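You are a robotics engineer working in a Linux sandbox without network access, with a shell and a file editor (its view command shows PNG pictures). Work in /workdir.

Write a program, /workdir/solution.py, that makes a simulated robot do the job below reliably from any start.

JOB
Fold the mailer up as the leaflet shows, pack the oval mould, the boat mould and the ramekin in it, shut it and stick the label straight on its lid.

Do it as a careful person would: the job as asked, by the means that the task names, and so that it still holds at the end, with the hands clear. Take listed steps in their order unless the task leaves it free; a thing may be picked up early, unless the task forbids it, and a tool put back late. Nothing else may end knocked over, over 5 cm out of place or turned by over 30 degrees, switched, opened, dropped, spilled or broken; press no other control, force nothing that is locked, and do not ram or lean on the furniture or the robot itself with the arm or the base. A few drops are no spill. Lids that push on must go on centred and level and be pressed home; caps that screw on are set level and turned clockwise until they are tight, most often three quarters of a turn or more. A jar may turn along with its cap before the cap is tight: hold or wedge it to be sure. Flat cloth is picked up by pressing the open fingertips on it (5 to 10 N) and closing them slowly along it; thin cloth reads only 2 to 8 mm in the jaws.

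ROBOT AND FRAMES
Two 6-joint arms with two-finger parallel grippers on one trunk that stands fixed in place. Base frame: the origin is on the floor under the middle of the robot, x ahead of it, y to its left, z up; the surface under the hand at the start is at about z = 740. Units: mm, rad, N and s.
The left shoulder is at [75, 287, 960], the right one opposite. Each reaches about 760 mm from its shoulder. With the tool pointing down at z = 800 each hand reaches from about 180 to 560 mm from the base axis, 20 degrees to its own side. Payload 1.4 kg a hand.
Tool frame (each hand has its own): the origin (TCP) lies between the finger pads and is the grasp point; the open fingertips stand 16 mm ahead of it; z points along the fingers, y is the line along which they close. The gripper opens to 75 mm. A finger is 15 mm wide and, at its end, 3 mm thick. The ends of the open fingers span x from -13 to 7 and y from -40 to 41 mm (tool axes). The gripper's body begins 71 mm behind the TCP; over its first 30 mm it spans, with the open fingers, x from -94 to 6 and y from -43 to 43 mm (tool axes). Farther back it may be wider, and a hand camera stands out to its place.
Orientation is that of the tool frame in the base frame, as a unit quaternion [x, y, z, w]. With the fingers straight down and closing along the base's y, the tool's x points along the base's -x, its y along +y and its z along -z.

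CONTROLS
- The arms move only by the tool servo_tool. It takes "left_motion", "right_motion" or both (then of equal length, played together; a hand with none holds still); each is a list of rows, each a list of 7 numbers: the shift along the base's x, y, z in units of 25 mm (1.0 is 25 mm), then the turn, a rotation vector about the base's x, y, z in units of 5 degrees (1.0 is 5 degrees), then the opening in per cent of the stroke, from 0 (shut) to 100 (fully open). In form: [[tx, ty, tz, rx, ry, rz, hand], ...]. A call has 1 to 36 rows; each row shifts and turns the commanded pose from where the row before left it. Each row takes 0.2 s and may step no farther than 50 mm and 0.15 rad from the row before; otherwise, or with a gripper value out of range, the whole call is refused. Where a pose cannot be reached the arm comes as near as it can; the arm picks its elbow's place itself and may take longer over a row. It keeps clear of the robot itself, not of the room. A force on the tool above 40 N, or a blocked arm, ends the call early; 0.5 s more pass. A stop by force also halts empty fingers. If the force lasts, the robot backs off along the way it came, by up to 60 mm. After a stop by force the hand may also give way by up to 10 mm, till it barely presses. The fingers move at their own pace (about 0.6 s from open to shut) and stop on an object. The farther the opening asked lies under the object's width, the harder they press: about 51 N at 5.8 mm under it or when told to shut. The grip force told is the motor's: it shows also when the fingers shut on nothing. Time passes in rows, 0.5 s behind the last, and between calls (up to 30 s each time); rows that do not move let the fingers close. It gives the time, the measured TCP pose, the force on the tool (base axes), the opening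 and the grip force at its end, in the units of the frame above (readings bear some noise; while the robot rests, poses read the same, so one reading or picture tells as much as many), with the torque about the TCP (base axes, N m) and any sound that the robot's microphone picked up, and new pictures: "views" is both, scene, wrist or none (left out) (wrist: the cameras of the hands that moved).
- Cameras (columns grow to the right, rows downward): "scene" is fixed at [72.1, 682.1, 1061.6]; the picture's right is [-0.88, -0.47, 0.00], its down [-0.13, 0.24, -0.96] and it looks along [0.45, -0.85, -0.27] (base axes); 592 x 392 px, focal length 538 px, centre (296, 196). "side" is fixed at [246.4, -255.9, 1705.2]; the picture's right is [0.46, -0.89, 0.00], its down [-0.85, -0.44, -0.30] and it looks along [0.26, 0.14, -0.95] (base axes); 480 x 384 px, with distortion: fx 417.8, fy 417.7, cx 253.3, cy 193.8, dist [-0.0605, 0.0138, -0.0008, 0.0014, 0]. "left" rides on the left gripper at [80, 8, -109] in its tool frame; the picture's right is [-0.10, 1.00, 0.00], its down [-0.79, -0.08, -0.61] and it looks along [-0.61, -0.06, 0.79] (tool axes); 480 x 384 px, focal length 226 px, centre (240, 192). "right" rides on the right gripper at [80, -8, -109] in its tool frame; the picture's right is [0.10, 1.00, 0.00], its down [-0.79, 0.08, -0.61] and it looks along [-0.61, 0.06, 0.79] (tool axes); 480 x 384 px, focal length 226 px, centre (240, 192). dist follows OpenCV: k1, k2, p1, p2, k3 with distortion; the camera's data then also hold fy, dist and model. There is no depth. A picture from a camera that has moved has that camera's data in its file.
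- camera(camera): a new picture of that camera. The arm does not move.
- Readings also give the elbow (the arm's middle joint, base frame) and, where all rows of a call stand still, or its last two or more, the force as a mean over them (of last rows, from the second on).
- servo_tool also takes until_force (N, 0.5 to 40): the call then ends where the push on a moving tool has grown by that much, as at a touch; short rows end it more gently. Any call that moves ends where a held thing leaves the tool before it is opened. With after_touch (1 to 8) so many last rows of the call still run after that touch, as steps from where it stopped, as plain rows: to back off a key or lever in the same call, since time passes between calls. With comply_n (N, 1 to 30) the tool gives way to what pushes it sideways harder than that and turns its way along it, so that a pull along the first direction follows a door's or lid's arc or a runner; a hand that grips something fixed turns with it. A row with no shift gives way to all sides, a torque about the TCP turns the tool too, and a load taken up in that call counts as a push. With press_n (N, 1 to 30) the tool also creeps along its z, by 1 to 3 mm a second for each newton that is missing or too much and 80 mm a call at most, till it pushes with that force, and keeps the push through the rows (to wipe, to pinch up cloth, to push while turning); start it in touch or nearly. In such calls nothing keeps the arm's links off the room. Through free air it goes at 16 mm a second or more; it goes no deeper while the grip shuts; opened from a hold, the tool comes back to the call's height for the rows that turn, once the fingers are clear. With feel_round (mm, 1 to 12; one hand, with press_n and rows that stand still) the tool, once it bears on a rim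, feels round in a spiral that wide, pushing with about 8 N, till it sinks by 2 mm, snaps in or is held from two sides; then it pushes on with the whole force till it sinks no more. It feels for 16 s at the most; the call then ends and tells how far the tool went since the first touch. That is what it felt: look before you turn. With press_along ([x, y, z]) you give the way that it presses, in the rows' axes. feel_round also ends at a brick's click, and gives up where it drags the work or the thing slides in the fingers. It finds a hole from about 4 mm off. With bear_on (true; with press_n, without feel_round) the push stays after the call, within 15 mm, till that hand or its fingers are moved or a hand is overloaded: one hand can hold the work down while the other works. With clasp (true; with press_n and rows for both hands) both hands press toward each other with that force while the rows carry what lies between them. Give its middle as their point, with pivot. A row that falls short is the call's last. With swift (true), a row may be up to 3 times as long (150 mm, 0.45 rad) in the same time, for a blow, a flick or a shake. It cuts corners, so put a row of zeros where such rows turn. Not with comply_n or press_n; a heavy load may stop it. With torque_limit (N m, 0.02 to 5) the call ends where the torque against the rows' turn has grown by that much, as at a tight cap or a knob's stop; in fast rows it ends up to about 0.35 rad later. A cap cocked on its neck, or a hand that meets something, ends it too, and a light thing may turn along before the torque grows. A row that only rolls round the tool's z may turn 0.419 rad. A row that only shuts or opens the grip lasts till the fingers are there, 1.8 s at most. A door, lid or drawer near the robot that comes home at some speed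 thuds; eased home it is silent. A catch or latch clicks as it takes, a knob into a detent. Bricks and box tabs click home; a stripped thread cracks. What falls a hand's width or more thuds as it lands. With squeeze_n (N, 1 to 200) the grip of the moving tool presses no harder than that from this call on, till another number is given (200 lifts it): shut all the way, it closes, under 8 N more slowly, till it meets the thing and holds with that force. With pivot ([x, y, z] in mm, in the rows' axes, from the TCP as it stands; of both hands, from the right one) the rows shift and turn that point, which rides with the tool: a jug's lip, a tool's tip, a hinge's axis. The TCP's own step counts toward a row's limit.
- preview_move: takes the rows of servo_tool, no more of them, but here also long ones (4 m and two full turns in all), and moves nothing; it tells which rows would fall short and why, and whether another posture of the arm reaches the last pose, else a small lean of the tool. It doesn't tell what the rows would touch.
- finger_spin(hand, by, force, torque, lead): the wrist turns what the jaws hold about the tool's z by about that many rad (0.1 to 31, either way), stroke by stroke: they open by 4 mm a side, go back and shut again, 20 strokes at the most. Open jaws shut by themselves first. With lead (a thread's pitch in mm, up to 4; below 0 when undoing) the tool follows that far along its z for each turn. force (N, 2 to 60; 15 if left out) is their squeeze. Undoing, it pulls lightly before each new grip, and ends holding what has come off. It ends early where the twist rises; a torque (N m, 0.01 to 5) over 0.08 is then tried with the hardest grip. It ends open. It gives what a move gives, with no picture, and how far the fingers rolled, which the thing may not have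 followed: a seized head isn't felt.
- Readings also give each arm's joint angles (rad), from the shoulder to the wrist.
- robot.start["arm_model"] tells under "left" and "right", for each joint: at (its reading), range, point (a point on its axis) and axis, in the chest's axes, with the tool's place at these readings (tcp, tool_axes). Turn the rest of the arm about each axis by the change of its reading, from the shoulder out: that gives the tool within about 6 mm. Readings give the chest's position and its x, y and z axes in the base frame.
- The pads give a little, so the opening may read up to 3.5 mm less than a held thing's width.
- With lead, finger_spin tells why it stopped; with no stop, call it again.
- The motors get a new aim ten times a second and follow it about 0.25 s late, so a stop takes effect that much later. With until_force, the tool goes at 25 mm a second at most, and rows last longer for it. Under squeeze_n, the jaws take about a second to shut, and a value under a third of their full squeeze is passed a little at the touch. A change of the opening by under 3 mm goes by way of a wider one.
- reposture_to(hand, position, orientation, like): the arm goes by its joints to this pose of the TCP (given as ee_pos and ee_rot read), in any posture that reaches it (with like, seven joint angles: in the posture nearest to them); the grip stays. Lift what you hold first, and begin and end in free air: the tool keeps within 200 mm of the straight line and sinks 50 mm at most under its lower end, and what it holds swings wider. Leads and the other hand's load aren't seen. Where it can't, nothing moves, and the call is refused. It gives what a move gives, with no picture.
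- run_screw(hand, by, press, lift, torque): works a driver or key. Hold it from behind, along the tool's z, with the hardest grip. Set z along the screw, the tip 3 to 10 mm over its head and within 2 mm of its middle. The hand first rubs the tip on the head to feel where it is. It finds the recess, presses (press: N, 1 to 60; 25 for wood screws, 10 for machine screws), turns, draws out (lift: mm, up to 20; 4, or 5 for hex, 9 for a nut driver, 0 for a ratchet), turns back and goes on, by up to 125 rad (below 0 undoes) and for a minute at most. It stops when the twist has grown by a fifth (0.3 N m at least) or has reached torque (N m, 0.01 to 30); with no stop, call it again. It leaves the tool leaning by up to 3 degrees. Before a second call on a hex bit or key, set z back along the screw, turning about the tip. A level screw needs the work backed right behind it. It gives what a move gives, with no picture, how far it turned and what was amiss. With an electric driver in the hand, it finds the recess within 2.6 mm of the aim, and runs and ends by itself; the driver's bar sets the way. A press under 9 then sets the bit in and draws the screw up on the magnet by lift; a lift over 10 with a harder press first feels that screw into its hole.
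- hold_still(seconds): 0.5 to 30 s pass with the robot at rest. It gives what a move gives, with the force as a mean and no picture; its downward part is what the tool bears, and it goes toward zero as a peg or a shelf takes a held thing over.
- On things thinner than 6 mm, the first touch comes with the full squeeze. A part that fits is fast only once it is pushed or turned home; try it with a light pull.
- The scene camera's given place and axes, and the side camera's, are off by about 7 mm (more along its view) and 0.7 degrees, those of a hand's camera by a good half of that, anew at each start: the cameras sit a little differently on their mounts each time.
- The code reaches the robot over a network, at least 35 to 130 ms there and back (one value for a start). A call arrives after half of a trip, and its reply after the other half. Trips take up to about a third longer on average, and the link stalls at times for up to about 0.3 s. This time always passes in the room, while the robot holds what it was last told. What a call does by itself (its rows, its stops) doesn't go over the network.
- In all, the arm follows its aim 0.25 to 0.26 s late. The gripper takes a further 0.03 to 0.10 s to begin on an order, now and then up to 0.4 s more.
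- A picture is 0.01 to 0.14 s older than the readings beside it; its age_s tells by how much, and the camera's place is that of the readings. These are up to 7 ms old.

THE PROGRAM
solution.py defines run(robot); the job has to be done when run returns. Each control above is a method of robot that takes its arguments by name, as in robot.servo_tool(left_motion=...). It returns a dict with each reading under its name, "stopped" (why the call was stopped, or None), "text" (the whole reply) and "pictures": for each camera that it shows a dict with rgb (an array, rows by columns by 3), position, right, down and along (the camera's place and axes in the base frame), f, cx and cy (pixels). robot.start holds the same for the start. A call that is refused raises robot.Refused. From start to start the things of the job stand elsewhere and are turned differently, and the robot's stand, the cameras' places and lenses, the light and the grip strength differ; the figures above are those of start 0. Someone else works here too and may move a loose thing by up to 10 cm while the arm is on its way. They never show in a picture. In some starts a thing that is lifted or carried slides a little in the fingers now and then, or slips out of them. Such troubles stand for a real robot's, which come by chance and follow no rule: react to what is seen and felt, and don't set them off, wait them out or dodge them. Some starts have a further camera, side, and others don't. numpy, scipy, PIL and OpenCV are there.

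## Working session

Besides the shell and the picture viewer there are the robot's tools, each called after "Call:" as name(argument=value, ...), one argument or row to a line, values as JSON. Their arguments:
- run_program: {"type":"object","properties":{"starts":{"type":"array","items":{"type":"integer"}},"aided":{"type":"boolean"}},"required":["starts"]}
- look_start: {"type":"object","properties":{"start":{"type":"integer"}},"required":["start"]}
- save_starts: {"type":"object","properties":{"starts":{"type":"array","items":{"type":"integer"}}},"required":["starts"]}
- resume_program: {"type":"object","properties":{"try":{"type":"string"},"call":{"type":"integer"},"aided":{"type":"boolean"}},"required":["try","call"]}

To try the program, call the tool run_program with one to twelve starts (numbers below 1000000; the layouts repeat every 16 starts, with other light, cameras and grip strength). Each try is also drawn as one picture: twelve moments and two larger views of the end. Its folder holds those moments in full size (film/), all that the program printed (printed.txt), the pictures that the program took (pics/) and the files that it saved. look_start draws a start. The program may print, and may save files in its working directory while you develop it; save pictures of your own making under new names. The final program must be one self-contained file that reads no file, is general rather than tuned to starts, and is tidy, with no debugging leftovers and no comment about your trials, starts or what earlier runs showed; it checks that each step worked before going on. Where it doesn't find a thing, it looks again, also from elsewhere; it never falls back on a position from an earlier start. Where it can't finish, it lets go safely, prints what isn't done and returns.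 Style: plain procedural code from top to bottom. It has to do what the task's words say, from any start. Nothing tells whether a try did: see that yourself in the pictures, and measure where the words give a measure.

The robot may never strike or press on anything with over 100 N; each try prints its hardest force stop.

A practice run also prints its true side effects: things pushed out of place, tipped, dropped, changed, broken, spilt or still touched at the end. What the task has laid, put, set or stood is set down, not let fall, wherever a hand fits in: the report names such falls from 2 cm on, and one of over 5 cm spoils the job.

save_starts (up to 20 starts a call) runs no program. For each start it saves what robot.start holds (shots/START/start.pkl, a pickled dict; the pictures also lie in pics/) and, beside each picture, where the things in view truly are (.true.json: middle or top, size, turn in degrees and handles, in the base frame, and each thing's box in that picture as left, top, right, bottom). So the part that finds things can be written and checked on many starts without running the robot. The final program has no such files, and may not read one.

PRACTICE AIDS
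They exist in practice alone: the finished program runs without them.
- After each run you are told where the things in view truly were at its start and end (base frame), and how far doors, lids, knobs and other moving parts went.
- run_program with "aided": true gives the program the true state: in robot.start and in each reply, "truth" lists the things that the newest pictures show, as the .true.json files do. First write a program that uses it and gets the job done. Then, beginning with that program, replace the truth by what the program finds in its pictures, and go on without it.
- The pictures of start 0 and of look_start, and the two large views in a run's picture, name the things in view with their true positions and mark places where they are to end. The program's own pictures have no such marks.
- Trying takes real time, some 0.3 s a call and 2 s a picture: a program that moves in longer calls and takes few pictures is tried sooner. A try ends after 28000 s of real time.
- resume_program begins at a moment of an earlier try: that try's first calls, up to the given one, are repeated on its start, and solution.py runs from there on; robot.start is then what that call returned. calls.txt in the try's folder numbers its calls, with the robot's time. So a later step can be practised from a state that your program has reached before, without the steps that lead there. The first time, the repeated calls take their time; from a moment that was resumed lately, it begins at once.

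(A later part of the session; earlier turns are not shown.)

```bash
cd /workdir && cat core.py ops.py
```

```text
import numpy as np
from kin import *
HANDS=('left','right')
OTHER={'left':'right','right':'left'}
KP=np.array([80,80,80,10,10,10.])
BAND=np.radians([[-0.55,-1.7,-1.5,-1.0,-0.75,-0.85],[0.55,1.6,0.9,1.1,0.65,0.8]])
PLAY=np.radians([0.11,0.1,0.05,0.05,0.07,0.03])
FLEX=np.radians([0,0.13,0.1,0.6,0.7,0.2])
LAG=np.array([0,0,0,0.8,0.8,0.8])
TIP=np.array([1,0,16.])
TABLE=740.
S={}
def mark(name): pass
def sag(h,q):
    T,P,A=fk(h,q)
    c=np.array([(P[1]+P[2])/2,(P[2]+P[3])/2,(P[3]+P[4])/2,P[5],T[:3,3]+T[:3,:3]@[-35,0,-90]]); m=np.array([1.2,0.9,0.45,0.35,0.7])*9.81e-3
    tau=[0]+[A[j]@np.cross(m[j-1:]@(c[j-1:]-P[j]),[0,0,-1]) for j in range(1,6)]
    return FLEX*(tau-np.array([0,7,6,0.3,0,0]))
def begin(r):
    for h in HANDS:
        q=six(r,h)
        S[h]=dict(q=q,qc=q.copy(),Tc=readpose(r,h),band=BAND.copy(),way=np.zeros(6),off=np.zeros(6),grip=r[h+'_width'],F=np.zeros(3))
        S[h]['aim']=true_pose(h)
    S['r']=r
def joints(h):
    s=S[h]; return s['q']+s['off']+sag(h,s['q'])
def true_pose(h): return fk(h,joints(h))[0]
def at(T,p): return np.asarray(p,float)@T[:3,:3].T+T[:3,3]
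def tip(h,pt=TIP): return at(true_pose(h),pt)
def tool(az,tilt,roll,p,pt=TIP):
    R=rotv([0,0,np.radians(az)])@rotv([0,np.radians(180-tilt),0])@rotv([0,0,np.radians(roll)])
    return pose(R,np.array(p,float)-R@pt)
def shifted(T,d): return pose(T[:3,:3],T[:3,3]+d)
def line(T0,T1,step=25,rstep=0.1,pt=TIP):
    a,b=at(T0,pt),at(T1,pt); rv=logr(T1[:3,:3]@T0[:3,:3].T)
    n=int(max(1,np.ceil(np.linalg.norm(b-a)/step),np.ceil(np.linalg.norm(rv)/rstep)))
    out=[]
    for t in np.arange(1,n+1)/n:
        R=rotv(rv*t)@T0[:3,:3]; out.append(pose(R,a+(b-a)*t-R@pt))
    return out
def commands(h,track):
    s=S[h]; q=(s['qd'] if np.any(s['F'][:3]) and 'qd' in s else s['q']).copy(); way=s['way'].copy(); seed=joints(h); out=[]; driven=np.zeros(6,bool); first=q; worst=0
    for T,g,F in track:
        seed,err=ik(h,T,seed)
        worst=max(worst,err)
        qd=seed-s['off']; qd=qd-sag(h,qd); d=qd-q; go=np.abs(d)>np.radians([0.06,0.06,0.08,0.12,0.15,0.3])
        way=np.where(go,np.sign(d),way); q=np.where(go,qd,q); driven|=go
        load=np.zeros(6)
        if np.any(F[:3]):
            Tt,P,A=fk(h,seed); load=np.cross(A,at(Tt,F[3:] if len(F)>3 else TIP)-P)@F[:3]/1000/KP
        lead=np.where(way>0,s['band'][1],np.where(way<0,s['band'][0],0))
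        out.append((q+lead+load,g,way,q))
    if worst>3: print('UNREACH',h,round(worst),T[:3,3].round())
    if worst>40: raise RuntimeError('out of reach')
    qs=np.array([first]+[o[3] for o in out]); haste=np.r_[LAG*(qs[2:]-qs[:-2])/2,np.zeros((1,6))]
    over=np.max([np.maximum(o[0]-HI,LO-o[0]) for o in out],0)
    if over.max()>0.02: print('CLIP',h,np.degrees(np.maximum(over,0)).round())
    return [(np.clip(o[0]+d,LO,HI),*o[1:]) for o,d in zip(out,haste)],driven
def take(r):
    S['r']=r; S.setdefault('heard',[]).extend(w for w in('click','thud') if w in r['text'])
    for h in HANDS: S[h]['q']=six(r,h)-PLAY*S[h]['way']
def rows_for(plan,n):
    """rows of servo_tool that lead through the planned joint commands, and the plan's index for each row"""
    last={h:S[h]['Tc'] for h in plan}; rows={h:[] for h in plan}; index=[]
    for k in range(n):
        Ts={h:fk(h,plan[h][k][0])[0] for h in plan}
        ds={h:np.r_[Ts[h][:3,3]-last[h][:3,3],logr(Ts[h][:3,:3]@last[h][:3,:3].T)] for h in plan}
        m=int(max(max(np.linalg.norm(d[:3])/49,np.linalg.norm(d[3:])/0.148) for d in ds.values()))+1
        for h,d in ds.items():
            rows[h]+=[[*map(float,d[:3]/m/25),*map(float,np.degrees(d[3:])/m/5),float(np.clip(plan[h][k][1]/0.75,0,100))]]*m
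        last=Ts; index+=[k]*m
    return rows,index,last
def play(robot,tracks,views='none',learn=True,again=3,**opts):
    n=max(len(t) for t in tracks.values()); tracks={h:t+t[-1:]*(n-len(t)) for h,t in tracks.items()}; plan={}; driven={}
    for h,t in tracks.items(): plan[h],driven[h]=commands(h,t)
    rows,index,last=rows_for(plan,n)
    for a in range(0,len(index),36):
        r=robot.servo_tool(views=views if a+36>=len(index) else 'none',**{h+'_motion':rows[h][a:a+36] for h in plan},**opts)
        for h in plan: S[h]['way']=plan[h][-1][2]; S[h]['grip']=tracks[h][-1][1]
        take(r)
        if r['stopped']:
            print('STOP',r['stopped'][:70])
            idle={h:[(S[h]['aim'],S[h]['grip'],S[h]['F'])] for h in HANDS if h not in plan}
            for h in HANDS: S[h].update(qc=six(r,h),Tc=readpose(r,h),way=np.zeros(6),aim=true_pose(h),F=np.zeros(3))
            if 'left the tool' not in r['stopped'] or not again: return r
            k=index[min(a+int(r['stopped'].split('row ')[1].split()[0]),len(index)-1)]
            return play(robot,{**idle,**{h:t[k:]+t[-1:] for h,t in tracks.items()}},views,False,again-1,**opts)
        for k in r:
            if 'reach' in k or 'clear' in k: print('NOTE',k,r[k])
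    for h in plan:
        s=S[h]; s.update(qc=plan[h][-1][0],qd=plan[h][-1][3],Tc=last[h],aim=tracks[h][-1][0],F=tracks[h][-1][2])
        if learn and not np.any(s['F'][:3]):
            short=np.clip(plan[h][-1][3]-s['q'],-0.01,0.01)
            for j in np.flatnonzero(driven[h]): s['band'][int(s['way'][j]>0),j]+=0.6*short[j]
    return r
def track(h,poses,grip=None,F=(0,0,0),step=25,rstep=0.1,still=1,start=None):
    g=S[h]['grip'] if grip is None else grip; T0=S[h]['aim'] if start is None else start; out=[]
    for T in poses: out+=line(T0,T,step,rstep); T0=T
    return [(T,g,np.array(F,float)) for T in out+[T0]*still]
def miss(h): return tip(h)-at(S[h]['aim'],TIP)
def settle(robot,hands,tol=1.2):
    for i in range(4):
        off=[h for h in hands if np.linalg.norm(miss(h))>tol]
        if not off: break
        play(robot,{h:track(h,[],still=1) for h in off})
def go(robot,h,*poses,views='none',tol=None,learn=True,opts={},**kw):
    r=play(robot,{h:track(h,poses,**kw)},views,learn,**opts)
    if tol is not None: settle(robot,[h],tol)
    return S['r']
def lean(h,back,out,spin,p,pt=TIP):
    """tool pose with its point pt at p; the wrist leans toward the robot and to the hand's own side, and spin turns the camera from the robot to that side"""
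    s=SIDE[h]; k=np.sin(np.radians(spin))**2; turn=lambda *v:rotv(np.radians(v))
    R=turn(0,-back*k,0)@turn(-out*s,0,0)@turn(0,-back*(1-k),0)@turn(0,0,-spin*s)@np.diag([-1.,1,-1])
    return pose(R,np.array(p,float)-R@pt)
from cal import *
from dev import P,mark
import dev
def bt(az,tilt,roll,p,pt=TIP): return S['box']@tool(az,tilt,roll,p,pt)
def bv(F): return S['box'][:3,:3]@np.array(F,float)
def where(h,pt=TIP): return at(inv(S['box']),tip(h,pt)).round(1)
def finger(side,w=75): return np.array([1,side*w/2,16.])
def hold(robot,h,az,tilt,roll,p,F=12,grip=0):
    go(robot,h,bt(az,tilt,roll,[p[0],p[1],90]),bt(az,tilt,roll,[p[0],p[1],15]),grip=grip,step=35,tol=2)
    go(robot,h,bt(az,tilt,roll,[p[0],p[1],4]),step=5,learn=False)
    go(robot,h,F=(0,0,-F),still=3)
def seq(h,items,g=None,step=8,pt=TIP):
    out=[];T0=S[h]['aim']; g=S[h]['grip'] if g is None else g
    for T,F in items:
        out+=[(t,g,np.r_[bv(F),pt]) for t in line(T0,T,step,0.1,pt)]; T0=T
    return out+[out[-1]]
def A(*names):
    t={dev.short(a['name']):a['now'] for a in dev.R[0].known.values() if 'now' in a}
    new={dev.short(a['name']) for a in dev.R[0].last.get('truth') or []}
    return ' '.join(f"{n}{'=' if n in new else '~'}{t.get(n,'?')}" for n in names)
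def bl(h,att,p,pt=TIP): return S['box']@lean(h,*att,[p[0],p[1]*SIDE[h],p[2]],pt)
def press(robot,h,att,p,F=18,grip=0,z=3):
    go(robot,h,bl(h,att,[*p,z+40]),bl(h,att,[*p,z+10]),grip=grip,step=35,tol=2.5)
    play(robot,{h:track(h,[bl(h,att,[*p,z])],step=5,still=0)+track(h,[],F=(0,0,-F),still=3,start=bl(h,att,[*p,z]))})
def polar(c,r,a): return c[0]+r*np.cos(np.radians(a)),c[1]+r*np.sin(np.radians(a))
def key(att,p,w=0,F=(0,0,0)): return np.r_[att,p,w,F].astype(float)
def kpose(h,k,side=0):
    s=SIDE[h]; pt=np.array([1,side*s*k[6]/2,16.])
    return S['box']@lean(h,*k[:3],k[3:6]*[1,s,1],pt),k[6],np.r_[bv(k[7:]*[1,s,1]),pt]
def path(h,keys,side=0,step=8,fast=30,still=1):
    T,w,F=kpose(h,keys[0],side); F0=F if np.any(S[h]['F'][:3]) else np.zeros(3)
    out=[(t,w,F0) for t in line(S[h]['aim'],T,fast,0.13)[:-1]]+[(T,w,F)]
    for a,b in zip(keys,keys[1:]):
        n=int(max(1,np.ceil(np.linalg.norm((b-a)[3:6])/step),np.ceil(np.abs(b-a)[:3].max()/6),np.ceil(abs(b-a)[6]/12),np.ceil(np.abs(b-a)[7:].max()/6)))
        out+=[kpose(h,a+(b-a)*t,side) for t in np.arange(1,n+1)/n]
    return out+out[-1:]*still
def run_keys(robot,h,*keys,views='none',tol=None,**kw):
    play(robot,{h:path(h,keys,**kw)},views)
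    if tol: settle(robot,[h],tol)
def cs(a): return np.cos(np.radians(a)),np.sin(np.radians(a))
def press(robot,h,att,p,F=18,w=0,z=3):
    run_keys(robot,h,key(att,[*p,z+45],w),key(att,[*p,z+10],w),step=20,tol=2.5)
    run_keys(robot,h,key(att,[*p,z+10],w),key(att,[*p,z],w),key(att,[*p,z],w,(0,0,-F)),step=5,still=2)
def at_box(h,side=0): return where(h,np.array([1,side*SIDE[h]*S['r'][h+'_width']/2,16.]))*[1,SIDE[h],1]
L,R='left','right'
def true_box():
    a=[a for a in dev.R[0].known.values() if a['name']=='mailer'][0]
    return planar(a['centre'][0],a['centre'][1],a['yaw']+90)
def angles():
    m={'front wall':'front','back wall':'back','lid':'lid','tuck flap':'flap'}
    for s,t in(('left','L'),('right','R')):
        m.update({f'{s} outer wall':'outer'+t,f'{s} wall top':'top'+t,f'{s} inner wall':'inner'+t,f'{s} front ear':'fear'+t,f'{s} back ear':'bear'+t,f'{s} lid wing':'wing'+t})
    return {m[a['name'][7:]]:a['now'] for a in dev.R[0].known.values() if 'now' in a and a['name'][7:] in m}
def sync():
    if 'G' not in S: S['G']=S['box']@inv(true_box())
    S['box']=S['G']@true_box(); S['ang']={'lid':4,**S.get('ang',{}),**angles()}
def both(robot,views='none',**ks): return play(robot,ks,views)
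def yielding(h,p,n):
    T,P_,A_=fk(h,joints(h)); return ((np.cross(A_,p-P_)@n)**2/KP).sum()/1000
def push(robot,h,keys,N,side=0,most=14,slack=4,grow=0,log=None,step=6):
    """follow keys whose last three entries give the way of the load, and adapt the push to how far the tip lags"""
    for a,b in zip(keys,keys[1:]):
        N+=grow
        for _ in range(3):
            k=lambda k:np.r_[k[:7],k[7:]*N]
            play(robot,{h:path(h,[k(a),k(b)],side,step)[1:]}); a=b
            T,_,F=kpose(h,b,side); p=tip(h,F[3:]); lag=(at(T,F[3:])-p)@F[:3]
            if log: P(log,b[3:6],at_box(h,side),'N',round(N,1),'lag',round(lag,1))
            N=np.clip(N+0.9*lag/yielding(h,p,F[:3]),0.1,most)
            if lag<slack or N==most: break
    return N
def spot(name,x,y,off,**ang):
    """a point beside a panel, given as on the flat blank, and the panel's inward normal"""
    T=frames(ang)[IDX[name]]; return at(T,[x,y,THICK/2+off]),T[:3,2]
def ramp(t,ts,vs): return np.interp(t,ts,vs)
def trace(robot,h,tr,n=2,names=(),side=0):
    for i in range(0,len(tr),n):
        play(robot,{h:tr[i:i+n]}); T,_,F=tr[i:i+n][-1]
        P(' tr',(at(inv(S['box'])@T,F[3:] if len(F)>3 else TIP)*[1,SIDE[h],1]),at_box(h,side),A(*names))
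```

```bash
cd /workdir && cat steps.py lid.py && cat mk.sh o.sh
```

```text
from ops import *
def under(c,r,t,lean,d=16):
    """tip of a pad that leans by lean and carries the edge of a panel of length r, hinged at c and raised by t"""
    if t<90-lean: return np.array([c-r*cs(t)[0],1.5+r*cs(t)[1]])+d*np.array([cs(lean)[1],-cs(lean)[0]])
    return np.array([c-(r-d)*cs(t)[0],1.5+(r-d)*cs(t)[1]])
def prefold(robot):
    a=(18,20,90)
    both(robot,left=path(L,[key(a,[-125,28,80],75)],-1),right=path(R,[key((5,35,90),[85,30,70])]))
    press(robot,R,(5,35,90),[85,30],18)
    run_keys(robot,L,key(a,[-125,28,30],75),key(a,[-122,28,-15],75),side=-1,step=15,tol=2); P('low',at_box(L,-1))
    def arc(t,N=1.2):
        x,z=under(51.5,160,t,18,np.interp(t,[20,60],[16,24])); c,s=cs(t); return key(a,[x,28,z],max(30,75-t),(N*c,0,N*s*0.3))
    run_keys(robot,L,key(a,[-122,28,-15],75),*[arc(t) for t in np.linspace(0,30,7)],side=-1,step=6); P('arc',at_box(L,-1))
    def held(t,w):
        c,s=cs(t); return key(a,[51.5-103*c-33*cs(72)[0]-1.5,28,1.5+103*s+33*cs(72)[1]],w)
    run_keys(robot,L,*[arc(t) for t in np.linspace(30,62,7)],held(66,25),side=-1,step=10); P('arc',at_box(L,-1))
    run_keys(robot,L,held(66,25),held(66,10),held(66,0),side=-1,still=3); P('pinch',at_box(L,-1),S['r']['left_width'])
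    run_keys(robot,R,key((5,35,90),[85,30,15]),key((5,40,90),[100,90,70]),key((5,40,90),[60,150,130]),step=20); P('free')
    run_keys(robot,L,*[held(t,0)-np.r_[0,0,0,(66-t)/66*25,0,0,0,0,0,0] for t in np.linspace(66,0,8)],side=-1,step=12); P('down',at_box(L,-1))
def fold_front(robot):
    press(robot,R,(8,35,0),[22,50],25); P('hold',at_box(R)); sync()
    def arc(t):
        x,z=under(-51.5,57,t,18,11); c,s=cs(t)
        return key((18,20,90),[x-1.5*s,28,z-1.5*c],np.interp(t,[72,80,120,150],[15,25,25,15]),(s,0,c))
    push(robot,L,[arc(t) for t in (72,72,95,118,132)],3,side=-1,most=4.5); P('front',at_box(L,-1))
    push(robot,L,[arc(t) for t in (132,144,152,158,163,168)],5,side=-1,most=24,grow=2.5,slack=2,log='more')
    free=lambda t:np.r_[arc(t)[:7],0,0,0]
    run_keys(robot,L,*[free(t) for t in (150,130,110,90,70)],key((18,20,90),[-80,28,80],25),mv(HOLD,z=85),side=-1,step=15); P('off')
def lidkey(t):
    c,s=cs(t); dn=7*s+28*max(c,0); r=np.interp(t,[30,145],[176,170])
    return key((np.interp(t,[30,90],[20,0]),np.interp(t,[30,90],[42,45]),np.interp(t,[100,145],[0,30])),[51.5+r*c+dn*s,55,1.5+r*s-dn*c])
def backkey(b,r,N=0):
    c,s=cs(b); d=ramp(r,[50,170],[3,6])
    return key((0,ramp(r,[45,170],[15,45]),ramp(r,[45,170],[45,23])),[51.5+r*c+d*s,ramp(r,[45,170],[35,55]),1.5+r*s-d*c],0,(-N*s*0.5,0,N*c))
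HOLD=key((0,40,0),[-20,136,3])
def fold_back(robot):
    press(robot,L,HOLD[:3],HOLD[3:5],25); sync()
    k=lidkey(25); out=np.r_[0,0,0,0,32,12,0,0,0,0]
    run_keys(robot,R,key((8,35,0),[22,50,20]),key((8,35,0),[30,90,70]),key((20,42,0),[170,150,130]),k+out*2,k+out,step=25); P('by',at_box(R))
    run_keys(robot,R,k+out,k,*[lidkey(t) for t in np.linspace(40,135,10)],step=20); P('lid',at_box(R))
    run_keys(robot,R,lidkey(135),backkey(135,130,1),backkey(135,80,2),backkey(135,45,3.5),step=15); P('slid',at_box(R))
    push(robot,R,[backkey(t,45,1) for t in (135,144,152,158,163,167)],5,most=24,grow=2.5,slack=2,log='more')
    run_keys(robot,R,backkey(160,45),backkey(135,45),backkey(135,80),backkey(135,130),*[lidkey(t) for t in np.linspace(135,80,6)],step=20); P('back')
    run_keys(robot,R,lidkey(80),lidkey(80)+out*2,key((0,45,0),[100,175,120]),step=25); P('off')
def mv(k,x=0,y=0,z=0,w=0): return k+np.r_[0,0,0,x,y,z,w,0,0,0]
GRIP=key((0,35,90),[-51.5,48,30])
def grip_front(robot,h):
    run_keys(robot,h,mv(GRIP,-7,30,55,50),mv(GRIP,-7,0,0,50),step=15,tol=2)
    run_keys(robot,h,mv(GRIP,-7,0,0,50),mv(GRIP,0,0,0,12),GRIP,still=3); P('grip',at_box(h),S['r'][h+'_width'])
def ungrip(robot,h):
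    run_keys(robot,h,GRIP,mv(GRIP,-3,0,0,30),mv(GRIP,-3,35,50,30),step=20)
def earkey(sg,e):
    if sg>0:
        p,n=spot('bearL',51.5+ramp(e,[-60,-30,45,90],[24,16,16,22]),84.8+ramp(e,[-60,-30],[33,34]),-ramp(e,[-60,0,60],[14,10,6]),back=ramp(e,[-60,0,90,120,155],[86,88,88,86,84]),bearL=e)
        att=(ramp(e,[25,55,80,115,150],[0,20,42,48,53]),ramp(e,[45,122,150],[45,18,10]),0)
    else:
        p,n=spot('fearL',-51.5-24,84.8+36,-ramp(e,[-60,0,60],[14,9,6]),front=90,fearL=e)
        att=(ramp(e,[0,90,135],[20,12,6]),ramp(e,[0,60],[20,30]),90)
    return key(att,p,0,n*ramp(e,[-30,0,90,140],[0,0.8,1,2.6 if sg>0 else 1.6]))
def free(k): return np.r_[k[:7],0,0,0]
def fold_ear(robot,h,sg):
    k=earkey(sg,-62); end=165 if sg>0 else 155
    run_keys(robot,h,*([key((0,45,0),[60,165,90]),mv(k,10,55,50),mv(k,10)] if sg>0 else [key((15,35,60),[-30,165,100]),mv(k,z=55)]),k,step=20,tol=2.5); P('at',at_box(h))
    for a,b in((-58,90),(90,end)):
        run_keys(robot,h,*[earkey(sg,e) for e in np.linspace(a,b,9 if b==90 else 6)],step=12); P('ear',b,earkey(sg,b)[3:6],at_box(h))
    run_keys(robot,h,free(earkey(sg,end)),free(earkey(sg,115)),free(earkey(sg,85)),mv(free(earkey(sg,72)),0,15,45),step=15); P('off',W())
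LID=key((2,40,90),[55,45,135])
def grip_lid(robot,h):
    run_keys(robot,h,key((5,40,60),[30,190,170],75),mv(LID,5,95,75,75),mv(LID,5,w=75),step=20,tol=3)
    run_keys(robot,h,mv(LID,5,w=75),mv(LID,w=15),LID,LID,LID+np.r_[np.zeros(9),-5],still=2); P('lid',at_box(h),S['r'][h+'_width'],W())
def ungrip_lid(robot,h):
    run_keys(robot,h,LID,mv(LID,w=30),mv(LID,0,95,75,30),key((5,40,60),[20,190,150],30),step=25)
def nudge_back(robot,h):
    k=key((0,45,0),[62,55,150])
    run_keys(robot,h,key((15,45,0),[20,165,110]),mv(k,60,100,0),mv(k,60),step=25)
    run_keys(robot,h,mv(k,60),k,step=12,still=2); P('nudge',at_box(h),W())
    run_keys(robot,h,mv(k,20),mv(k,20,105),step=25)
def anchor(h): S[h]['held']=true_pose(h)
def carry(robot,h,B):
    go(robot,h,B@inv(S['box'])@S[h]['aim'],step=10,rstep=0.04,learn=False); S['box']=B
def rolled(h,a,F=0):
    c=np.array([0,88.2*SIDE[h],0]); Rm=rotv([-np.radians(a)*SIDE[h],0,0]); B=S['box']
    return track(h,[B@pose(Rm,c-Rm@c)@inv(B)@S[h]['held']],step=5,rstep=0.03,still=0)+[(S[h]['held'],S[h]['grip'],np.array([0,0,-F]))]*(F>0)
def sidekey(a):
    c,s=cs(a); r=104; d=np.interp(a,[15,60],[14,6])
    return key((np.interp(a,[20,70],[15,40]),np.interp(a,[45,90],[40,20]),0),[-8,88.2+r*c+d*s,1.5+r*s-d*c],0,(0,-s*0.8,c*0.8))
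def overkey(b):
    c,s=cs(b); r=np.interp(b,[0,90],[46,48]); d=np.interp(b,[0,70],[6,1.5]); y=87-r*s+d*c
    return key((40,np.interp(b,[0,75],[20,0]),0),[-8,y,59.6+r*c+d*s],np.interp(b,[30,75],[0,57]),(0,-c*1.8,-s*1.8))
def tuckkey(b):
    c,s=cs(b); r=42; y=81.4-r*c-1.5*s
    return key((40,0,0),[np.interp(b,[0,60],[-8,0]),y,59.6-r*s+1.5*c+ramp(b,[65,90],[0,7])],np.interp(b,[0,60,90],[96,92,89.9])-y,(0,0,-2*c))
def roll_side(robot,h):
    o=OTHER[h]; a=(20,40,0)
    both(robot,**{h:path(h,[key(a,[0,215,130]),key(a,[0,232,85])]),o:rolled(o,17)}); P('rolled',W())
    run_keys(robot,h,key(a,[0,232,85]),key(a,[0,220,58]),key(a,[0,188,56]),sidekey(42),step=12); P('under',at_box(h))
    both(robot,**{h:path(h,[sidekey(t) for t in(42,51,60)]),o:rolled(o,0)}); P('60',at_box(h),W())
    run_keys(robot,h,*[sidekey(t) for t in np.linspace(60,90,5)]); P('side',at_box(h),W())
    run_keys(robot,h,*[overkey(t) for t in np.linspace(0,90,10)],side=-1); P('over',overkey(90)[3:6],at_box(h,-1))
    mark('over'+h); tuck(robot,h,0)
    for _ in range(2):
        if 'click' in S['heard']: break
        run_keys(robot,h,key((40,35,0),[-8,83,115],70),key((40,35,0),[-8,81,76],70),key((40,35,0),[-8,34,80],70,(0,-3.5,0)),key((40,10,0),[-8,42,54],50,(0,-2,0)),tuckkey(35),side=-1); P('again',at_box(h,-1))
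        tuck(robot,h,35)
    if 'click' not in S['heard']: raise RuntimeError('side not latched')
    run_keys(robot,h,key((30,20,0),[-20,135,110],10),step=20)
def jaw(robot,h,w,**opts):
    r=robot.servo_tool(**{h+'_motion':[[0,0,0,0,0,0,float(w/0.75)]]},**opts); S[h]['grip']=w; take(r)
    return r[h+'_width'],r[h+'_grip_force']
def tuck(robot,h,first):
    S['heard']=[]; log=lambda n:P(n,at_box(h,-1),S['r'][h+'_width'],S['r'][h+'_grip_force'],S['heard'],A(h[0].upper()+'top',h[0].upper()+'inner'))
    for t0,t1 in((first,60),(60,90)): run_keys(robot,h,*[tuckkey(t) for t in np.linspace(t0,t1,4)],side=-1,step=5)
    log('tuck'); k=key((40,0,0),[0,84.8,25],15); w=9.7; width=S['r'][h+'_width']
    for i in range(8):
        if 'click' in S['heard']: break
        if i: run_keys(robot,h,k)
        if i or width>10.3: width=jaw(robot,h,w)[0]
        play(robot,{h:path(h,[np.r_[k[:5],21,S[h]['grip'],0,0,-6]],still=1)}); log((round(w,1),width)); jaw(robot,h,15)
        w+=0.3*(width<9.5)-0.3*(width>10.3)
    jaw(robot,h,25); run_keys(robot,h,mv(k,w=10),mv(k,z=59,w=10),step=20); log('off')
    seat(robot,h)
def seat(robot,h):
    a=(25,45,0)
    run_keys(robot,h,key((35,10,0),[0,75,90]),key(a,[3,63,75]),key(a,[3,63,54]),key(a,[3,63,54],0,(0,0,-10)),step=10,still=2); P('seat',at_box(h),S['heard'])
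    run_keys(robot,h,key(a,[3,63,54]),key(a,[0,70,90]),step=20); P('off',S['heard'])
def sound(): return [l for l in S['r']['text'].split('\n') if not l.startswith(('left_','right_','chest','time_s','left joints','right joints','stops'))]
def swap(robot,h):
    o=OTHER[h]; run_keys(robot,h,mv(GRIP,-7,70,75,50),step=25)
    ungrip(robot,o); run_keys(robot,o,key((15,35,60),[-70,150,100])); sync(); grip_front(robot,h)
def W(): return A('front','back','lid')
def run(robot):
    robot.camera(camera='side')
    fold_front(robot); mark('front'); fold_back(robot); mark('back'); ears(robot)
def ears(robot):
    robot.camera(camera='side'); sync()
    run_keys(robot,R,key((0,45,0),[100,175,120]),key((0,35,60),[-30,150,130]),step=25)
    grip_front(robot,R); run_keys(robot,L,mv(HOLD,z=15),mv(HOLD,-20,20,80)); sync(); carry(robot,R,planar(392,-10,0)); sync()
    grip_lid(robot,L); ungrip(robot,R); sync(); fold_ear(robot,R,1); mark('bearR')
    ungrip_lid(robot,L); sync(); grip_lid(robot,R); sync(); fold_ear(robot,L,1); mark('bearL'); sides(robot)
def sides(robot):
    robot.camera(camera='side'); sync()
    run_keys(robot,L,key((15,35,60),[-70,150,100]),step=25); grip_front(robot,L); ungrip_lid(robot,R); sync(); fold_ear(robot,R,-1); mark('ears')
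    sync(); anchor(L); roll_side(robot,R); mark('sideR')
    swap(robot,R); sync(); fold_ear(robot,L,-1); sync(); anchor(R); roll_side(robot,L); mark('sideL')
def t(robot):
    robot.camera(camera='side'); sync()
    anchor(L); roll_side(robot,R); mark('sideR')
    swap(robot,R); sync(); fold_ear(robot,L,-1); sync(); anchor(R); roll_side(robot,L); mark('sideL')
    ungrip(robot,R); robot.camera(camera='side'); robot.camera(camera='scene')
from steps import *
def lidpt(lam,r,d,y):
    """a point r along the lid from its crease and d in front of it, the lid being tipped forward by lam"""
    c,s=cs(lam); return np.array([53-r*s-d*c,y,59.1+r*c-d*s])
def wingkey(w):
    c,s=cs(w); r=ramp(w,[60,135],[36,28]); d=r*s-ramp(w,[0,45,90,135],[8,6,3,1.5])*c; y=77+r*c+ramp(w,[0,90,150],[0,6,2])*s
    gap=ramp(w,[50,85,150,175],[0,d+8,d+4,0]) if w<85 else d+ramp(w,[85,150,175],[8,4,-4])
    return key((0,ramp(w,[60,160],[55,74]),90),lidpt(0,45,d,y),max(gap,0),np.array([-c,-s,0])*ramp(w,[-20,0,60,130,170],[0,2.5,3,3,0]))
def fold_wing(robot,h):
    k=wingkey(-28)
    run_keys(robot,h,key((5,45,80),[30,190,150]),mv(k,0,45,25),k,side=-1,step=20,tol=3); P('at',at_box(h,-1))
    for a,b in((-28,45),(45,90),(90,135),(135,175)):
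        run_keys(robot,h,*[wingkey(w) for w in np.linspace(a,b,int(b-a)//15+1)],side=-1,step=10); P('wing',b,wingkey(b)[3:7],at_box(h,-1),S['r'][h+'_width'])
    run_keys(robot,h,wingkey(175),side=-1,still=3); P('flat',S['r'][h+'_width'])
def leave_wing(robot,h):
    run_keys(robot,h,*[free(wingkey(w)) for w in(175,150,120,95)],mv(free(wingkey(85)),0,50,25),side=-1,step=15); P('off',W())
HINGE=key((0,74,90),lidpt(0,45,2,52))
def load(k,F): return np.r_[k[:7],F]
def hold_wing(robot,o):
    run_keys(robot,o,HINGE,load(HINGE,(0,0,-4)),still=2); P('hinge',at_box(o),S['r'][o+'_width'])
def flapkey(f):
    c,s=cs(f); rho=ramp(f,[40,85],[41,36]); d=rho*s-ramp(f,[0,45,90],[6,4,0])*c+ramp(f,[90,115],[0,1]); r=100.9+rho*c+2*s
    c,s=cs(f-ramp(f,[40,90],[14,0]))
    return key((ramp(f,[75,120],[0,-19]),45,90),lidpt(2,r,d,40),ramp(f,[95,120],[48,36]),(-c,0,-s))
def roofkey(lam,r,N):
    c,s=cs(lam); n=ramp(lam,[10,50],[3.5,2])
    return key((ramp(lam,[2,20,68],[-19,2,48]),45,90),lidpt(lam,r,-1.5,40),35,(n*s-N*c,0,-n*c-N*s))
def fold_flap(robot,h):
    o=OTHER[h]; k=free(flapkey(-26))
    run_keys(robot,h,mv(k,-15,100,0),mv(k,0,70,0),k,side=-1,step=25,tol=3); P('at',at_box(h,-1),W())
    run_keys(robot,h,k,free(flapkey(0)),side=-1); N=4.5; a=0; F=np.zeros(3)
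    for i in range(26):
        shift=np.r_[at_box(o)[0]-lidpt(2,45,2,0)[0]+0.7*F[0],0,0.4*F[2]]; p=at_box(h,-1)-shift-lidpt(2,100.9,0,0)
        a=ramp(np.degrees(np.arctan2(-p[0],p[2])),[-6,41,88,119,149],[0,45,90,120,150]); P('creep',round(a),'r',round(np.hypot(p[0],p[2])),'N',round(N,1),shift,A('flap','lid'))
        if a>116 and goal==120: break
        if i: N=np.clip(N+np.clip((goal-a-4)/8,-1.5,1),3,11)
        goal=min(a+14,120); k=flapkey(goal); F=k[7:]*N; S[h]['F']=np.zeros(3)
        play(robot,{h:[kpose(h,load(mv(k,*shift),F),-1)]*2,o:path(o,[load(HINGE,(-0.8*F[0],0,-4))])})
    else: raise RuntimeError('flap')
    S['box']=S['box']@shifted(np.eye(4),[shift[0],0,0])
    run_keys(robot,o,HINGE,mv(HINGE,-24,6,0,70),mv(HINGE,-24,6,0,70),mv(HINGE,-24,95,25,70),step=15); P('let go',W())
def presskey(lam,N=0,d=-1.5):
    c,s=cs(lam); return key((10,40,0),lidpt(lam,68,d,45),0,(-N*c,0,-N*s))
def shut(robot,h):
    o=OTHER[h]
    p=at_box(h,1)-[53,0,59.1]; r=np.hypot(p[0],p[2]); N=1; lam=0
    for i in range(20):
        p=at_box(h,1)-[53,0,59.1]; was=lam; lam=np.degrees(np.arctan2(-p[0],p[2]))+1; lam+=ramp(lam,[30,55],[0,1])*(np.degrees(np.arccos(min(1,p[2]/r)))+1-lam)
        P('close',round(lam),round(N,1),at_box(h,1),at_box(h,-1),A('flap','lid'))
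        if lam>66: break
        if i: N=np.clip(N+np.clip((7-lam+was)/8,-1,0.6),0,5)
        S[h]['F']=np.zeros(3); play(robot,{h:path(h,[roofkey(min(lam+t,70),r,N) for t in(5,10)],1)[-3:]})
    S['heard']=[]; sync()
    if S['ang']['lid']<55 or S['ang']['flap']<100: raise RuntimeError('lid')
    run_keys(robot,o,key((10,40,0),[-10,150,150]),presskey(66,0,-40),presskey(66,0,-8),step=20,tol=3)
    run_keys(robot,o,presskey(66,0,-8),presskey(69,3),still=2); P('held',at_box(o))
    k=free(roofkey(68,r,0)); k[3:6]=at_box(h,-1)
    run_keys(robot,h,mv(k,-4,0,2,10),mv(k,-25,15,40,25),mv(k,-40,100,80,25),side=-1,step=15); P('away',at_box(o))
    run_keys(robot,o,presskey(69,3),presskey(80,6),presskey(90,10),presskey(92,12),step=5,still=3); P('shut',at_box(o),S['heard'])
    run_keys(robot,o,presskey(90),presskey(90,0,-10),presskey(90,0,-50),mv(presskey(90,0,-70),0,80),step=10,still=5); P('done',W(),S['heard'])
def t2(robot):
    robot.camera(camera='side'); leave_wing(robot,R); sync()
    fold_flap(robot,R); mark('flap'); shut(robot,R); robot.camera(camera='side'); robot.camera(camera='scene'); P(W())
def lid(robot):
    robot.camera(camera='side'); sync(); carry(robot,R,planar(412,0,0)); ungrip(robot,R); sync(); grip_lid(robot,R); sync()
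    fold_wing(robot,L); hold_wing(robot,L); ungrip_lid(robot,R); sync(); fold_wing(robot,R); mark('wings'); leave_wing(robot,R); sync()
    fold_flap(robot,R); mark('flap'); shut(robot,R); robot.camera(camera='side'); robot.camera(camera='scene'); P(W())
def t(robot):
    robot.camera(camera='side'); sync()
    anchor(L); roll_side(robot,R); mark('sideR')
    swap(robot,R); sync(); fold_ear(robot,L,-1); sync(); anchor(R); roll_side(robot,L); mark('sideL'); lid(robot)
#!/bin/bash
# usage: mk.sh module func [run mark]   -> writes stub; prints call number for resume
RES=None
if [ -n "$3" ]; then RES="'/workdir/runs/$3/mark_$4.pkl'"; python3 -c "import pickle;print('resume call',pickle.load(open($RES,'rb'))[0])"; fi
cat > /workdir/solution.py <<EE
import sys,os
os.environ['OPENBLAS_NUM_THREADS']='1'
sys.path.insert(0,'/workdir')
import dev,$1
def run(robot): dev.launch(robot,$1.$2,$RES)
EE
#!/bin/bash
# print out.txt of the newest run(s)
n=${1:-$(ls /workdir/runs | tail -1 | cut -c1-3)}
for d in /workdir/runs/${n}_*; do echo "== $(basename $d)"; tail -n ${2:-60} $d/out.txt | cut -c1-260; done
```

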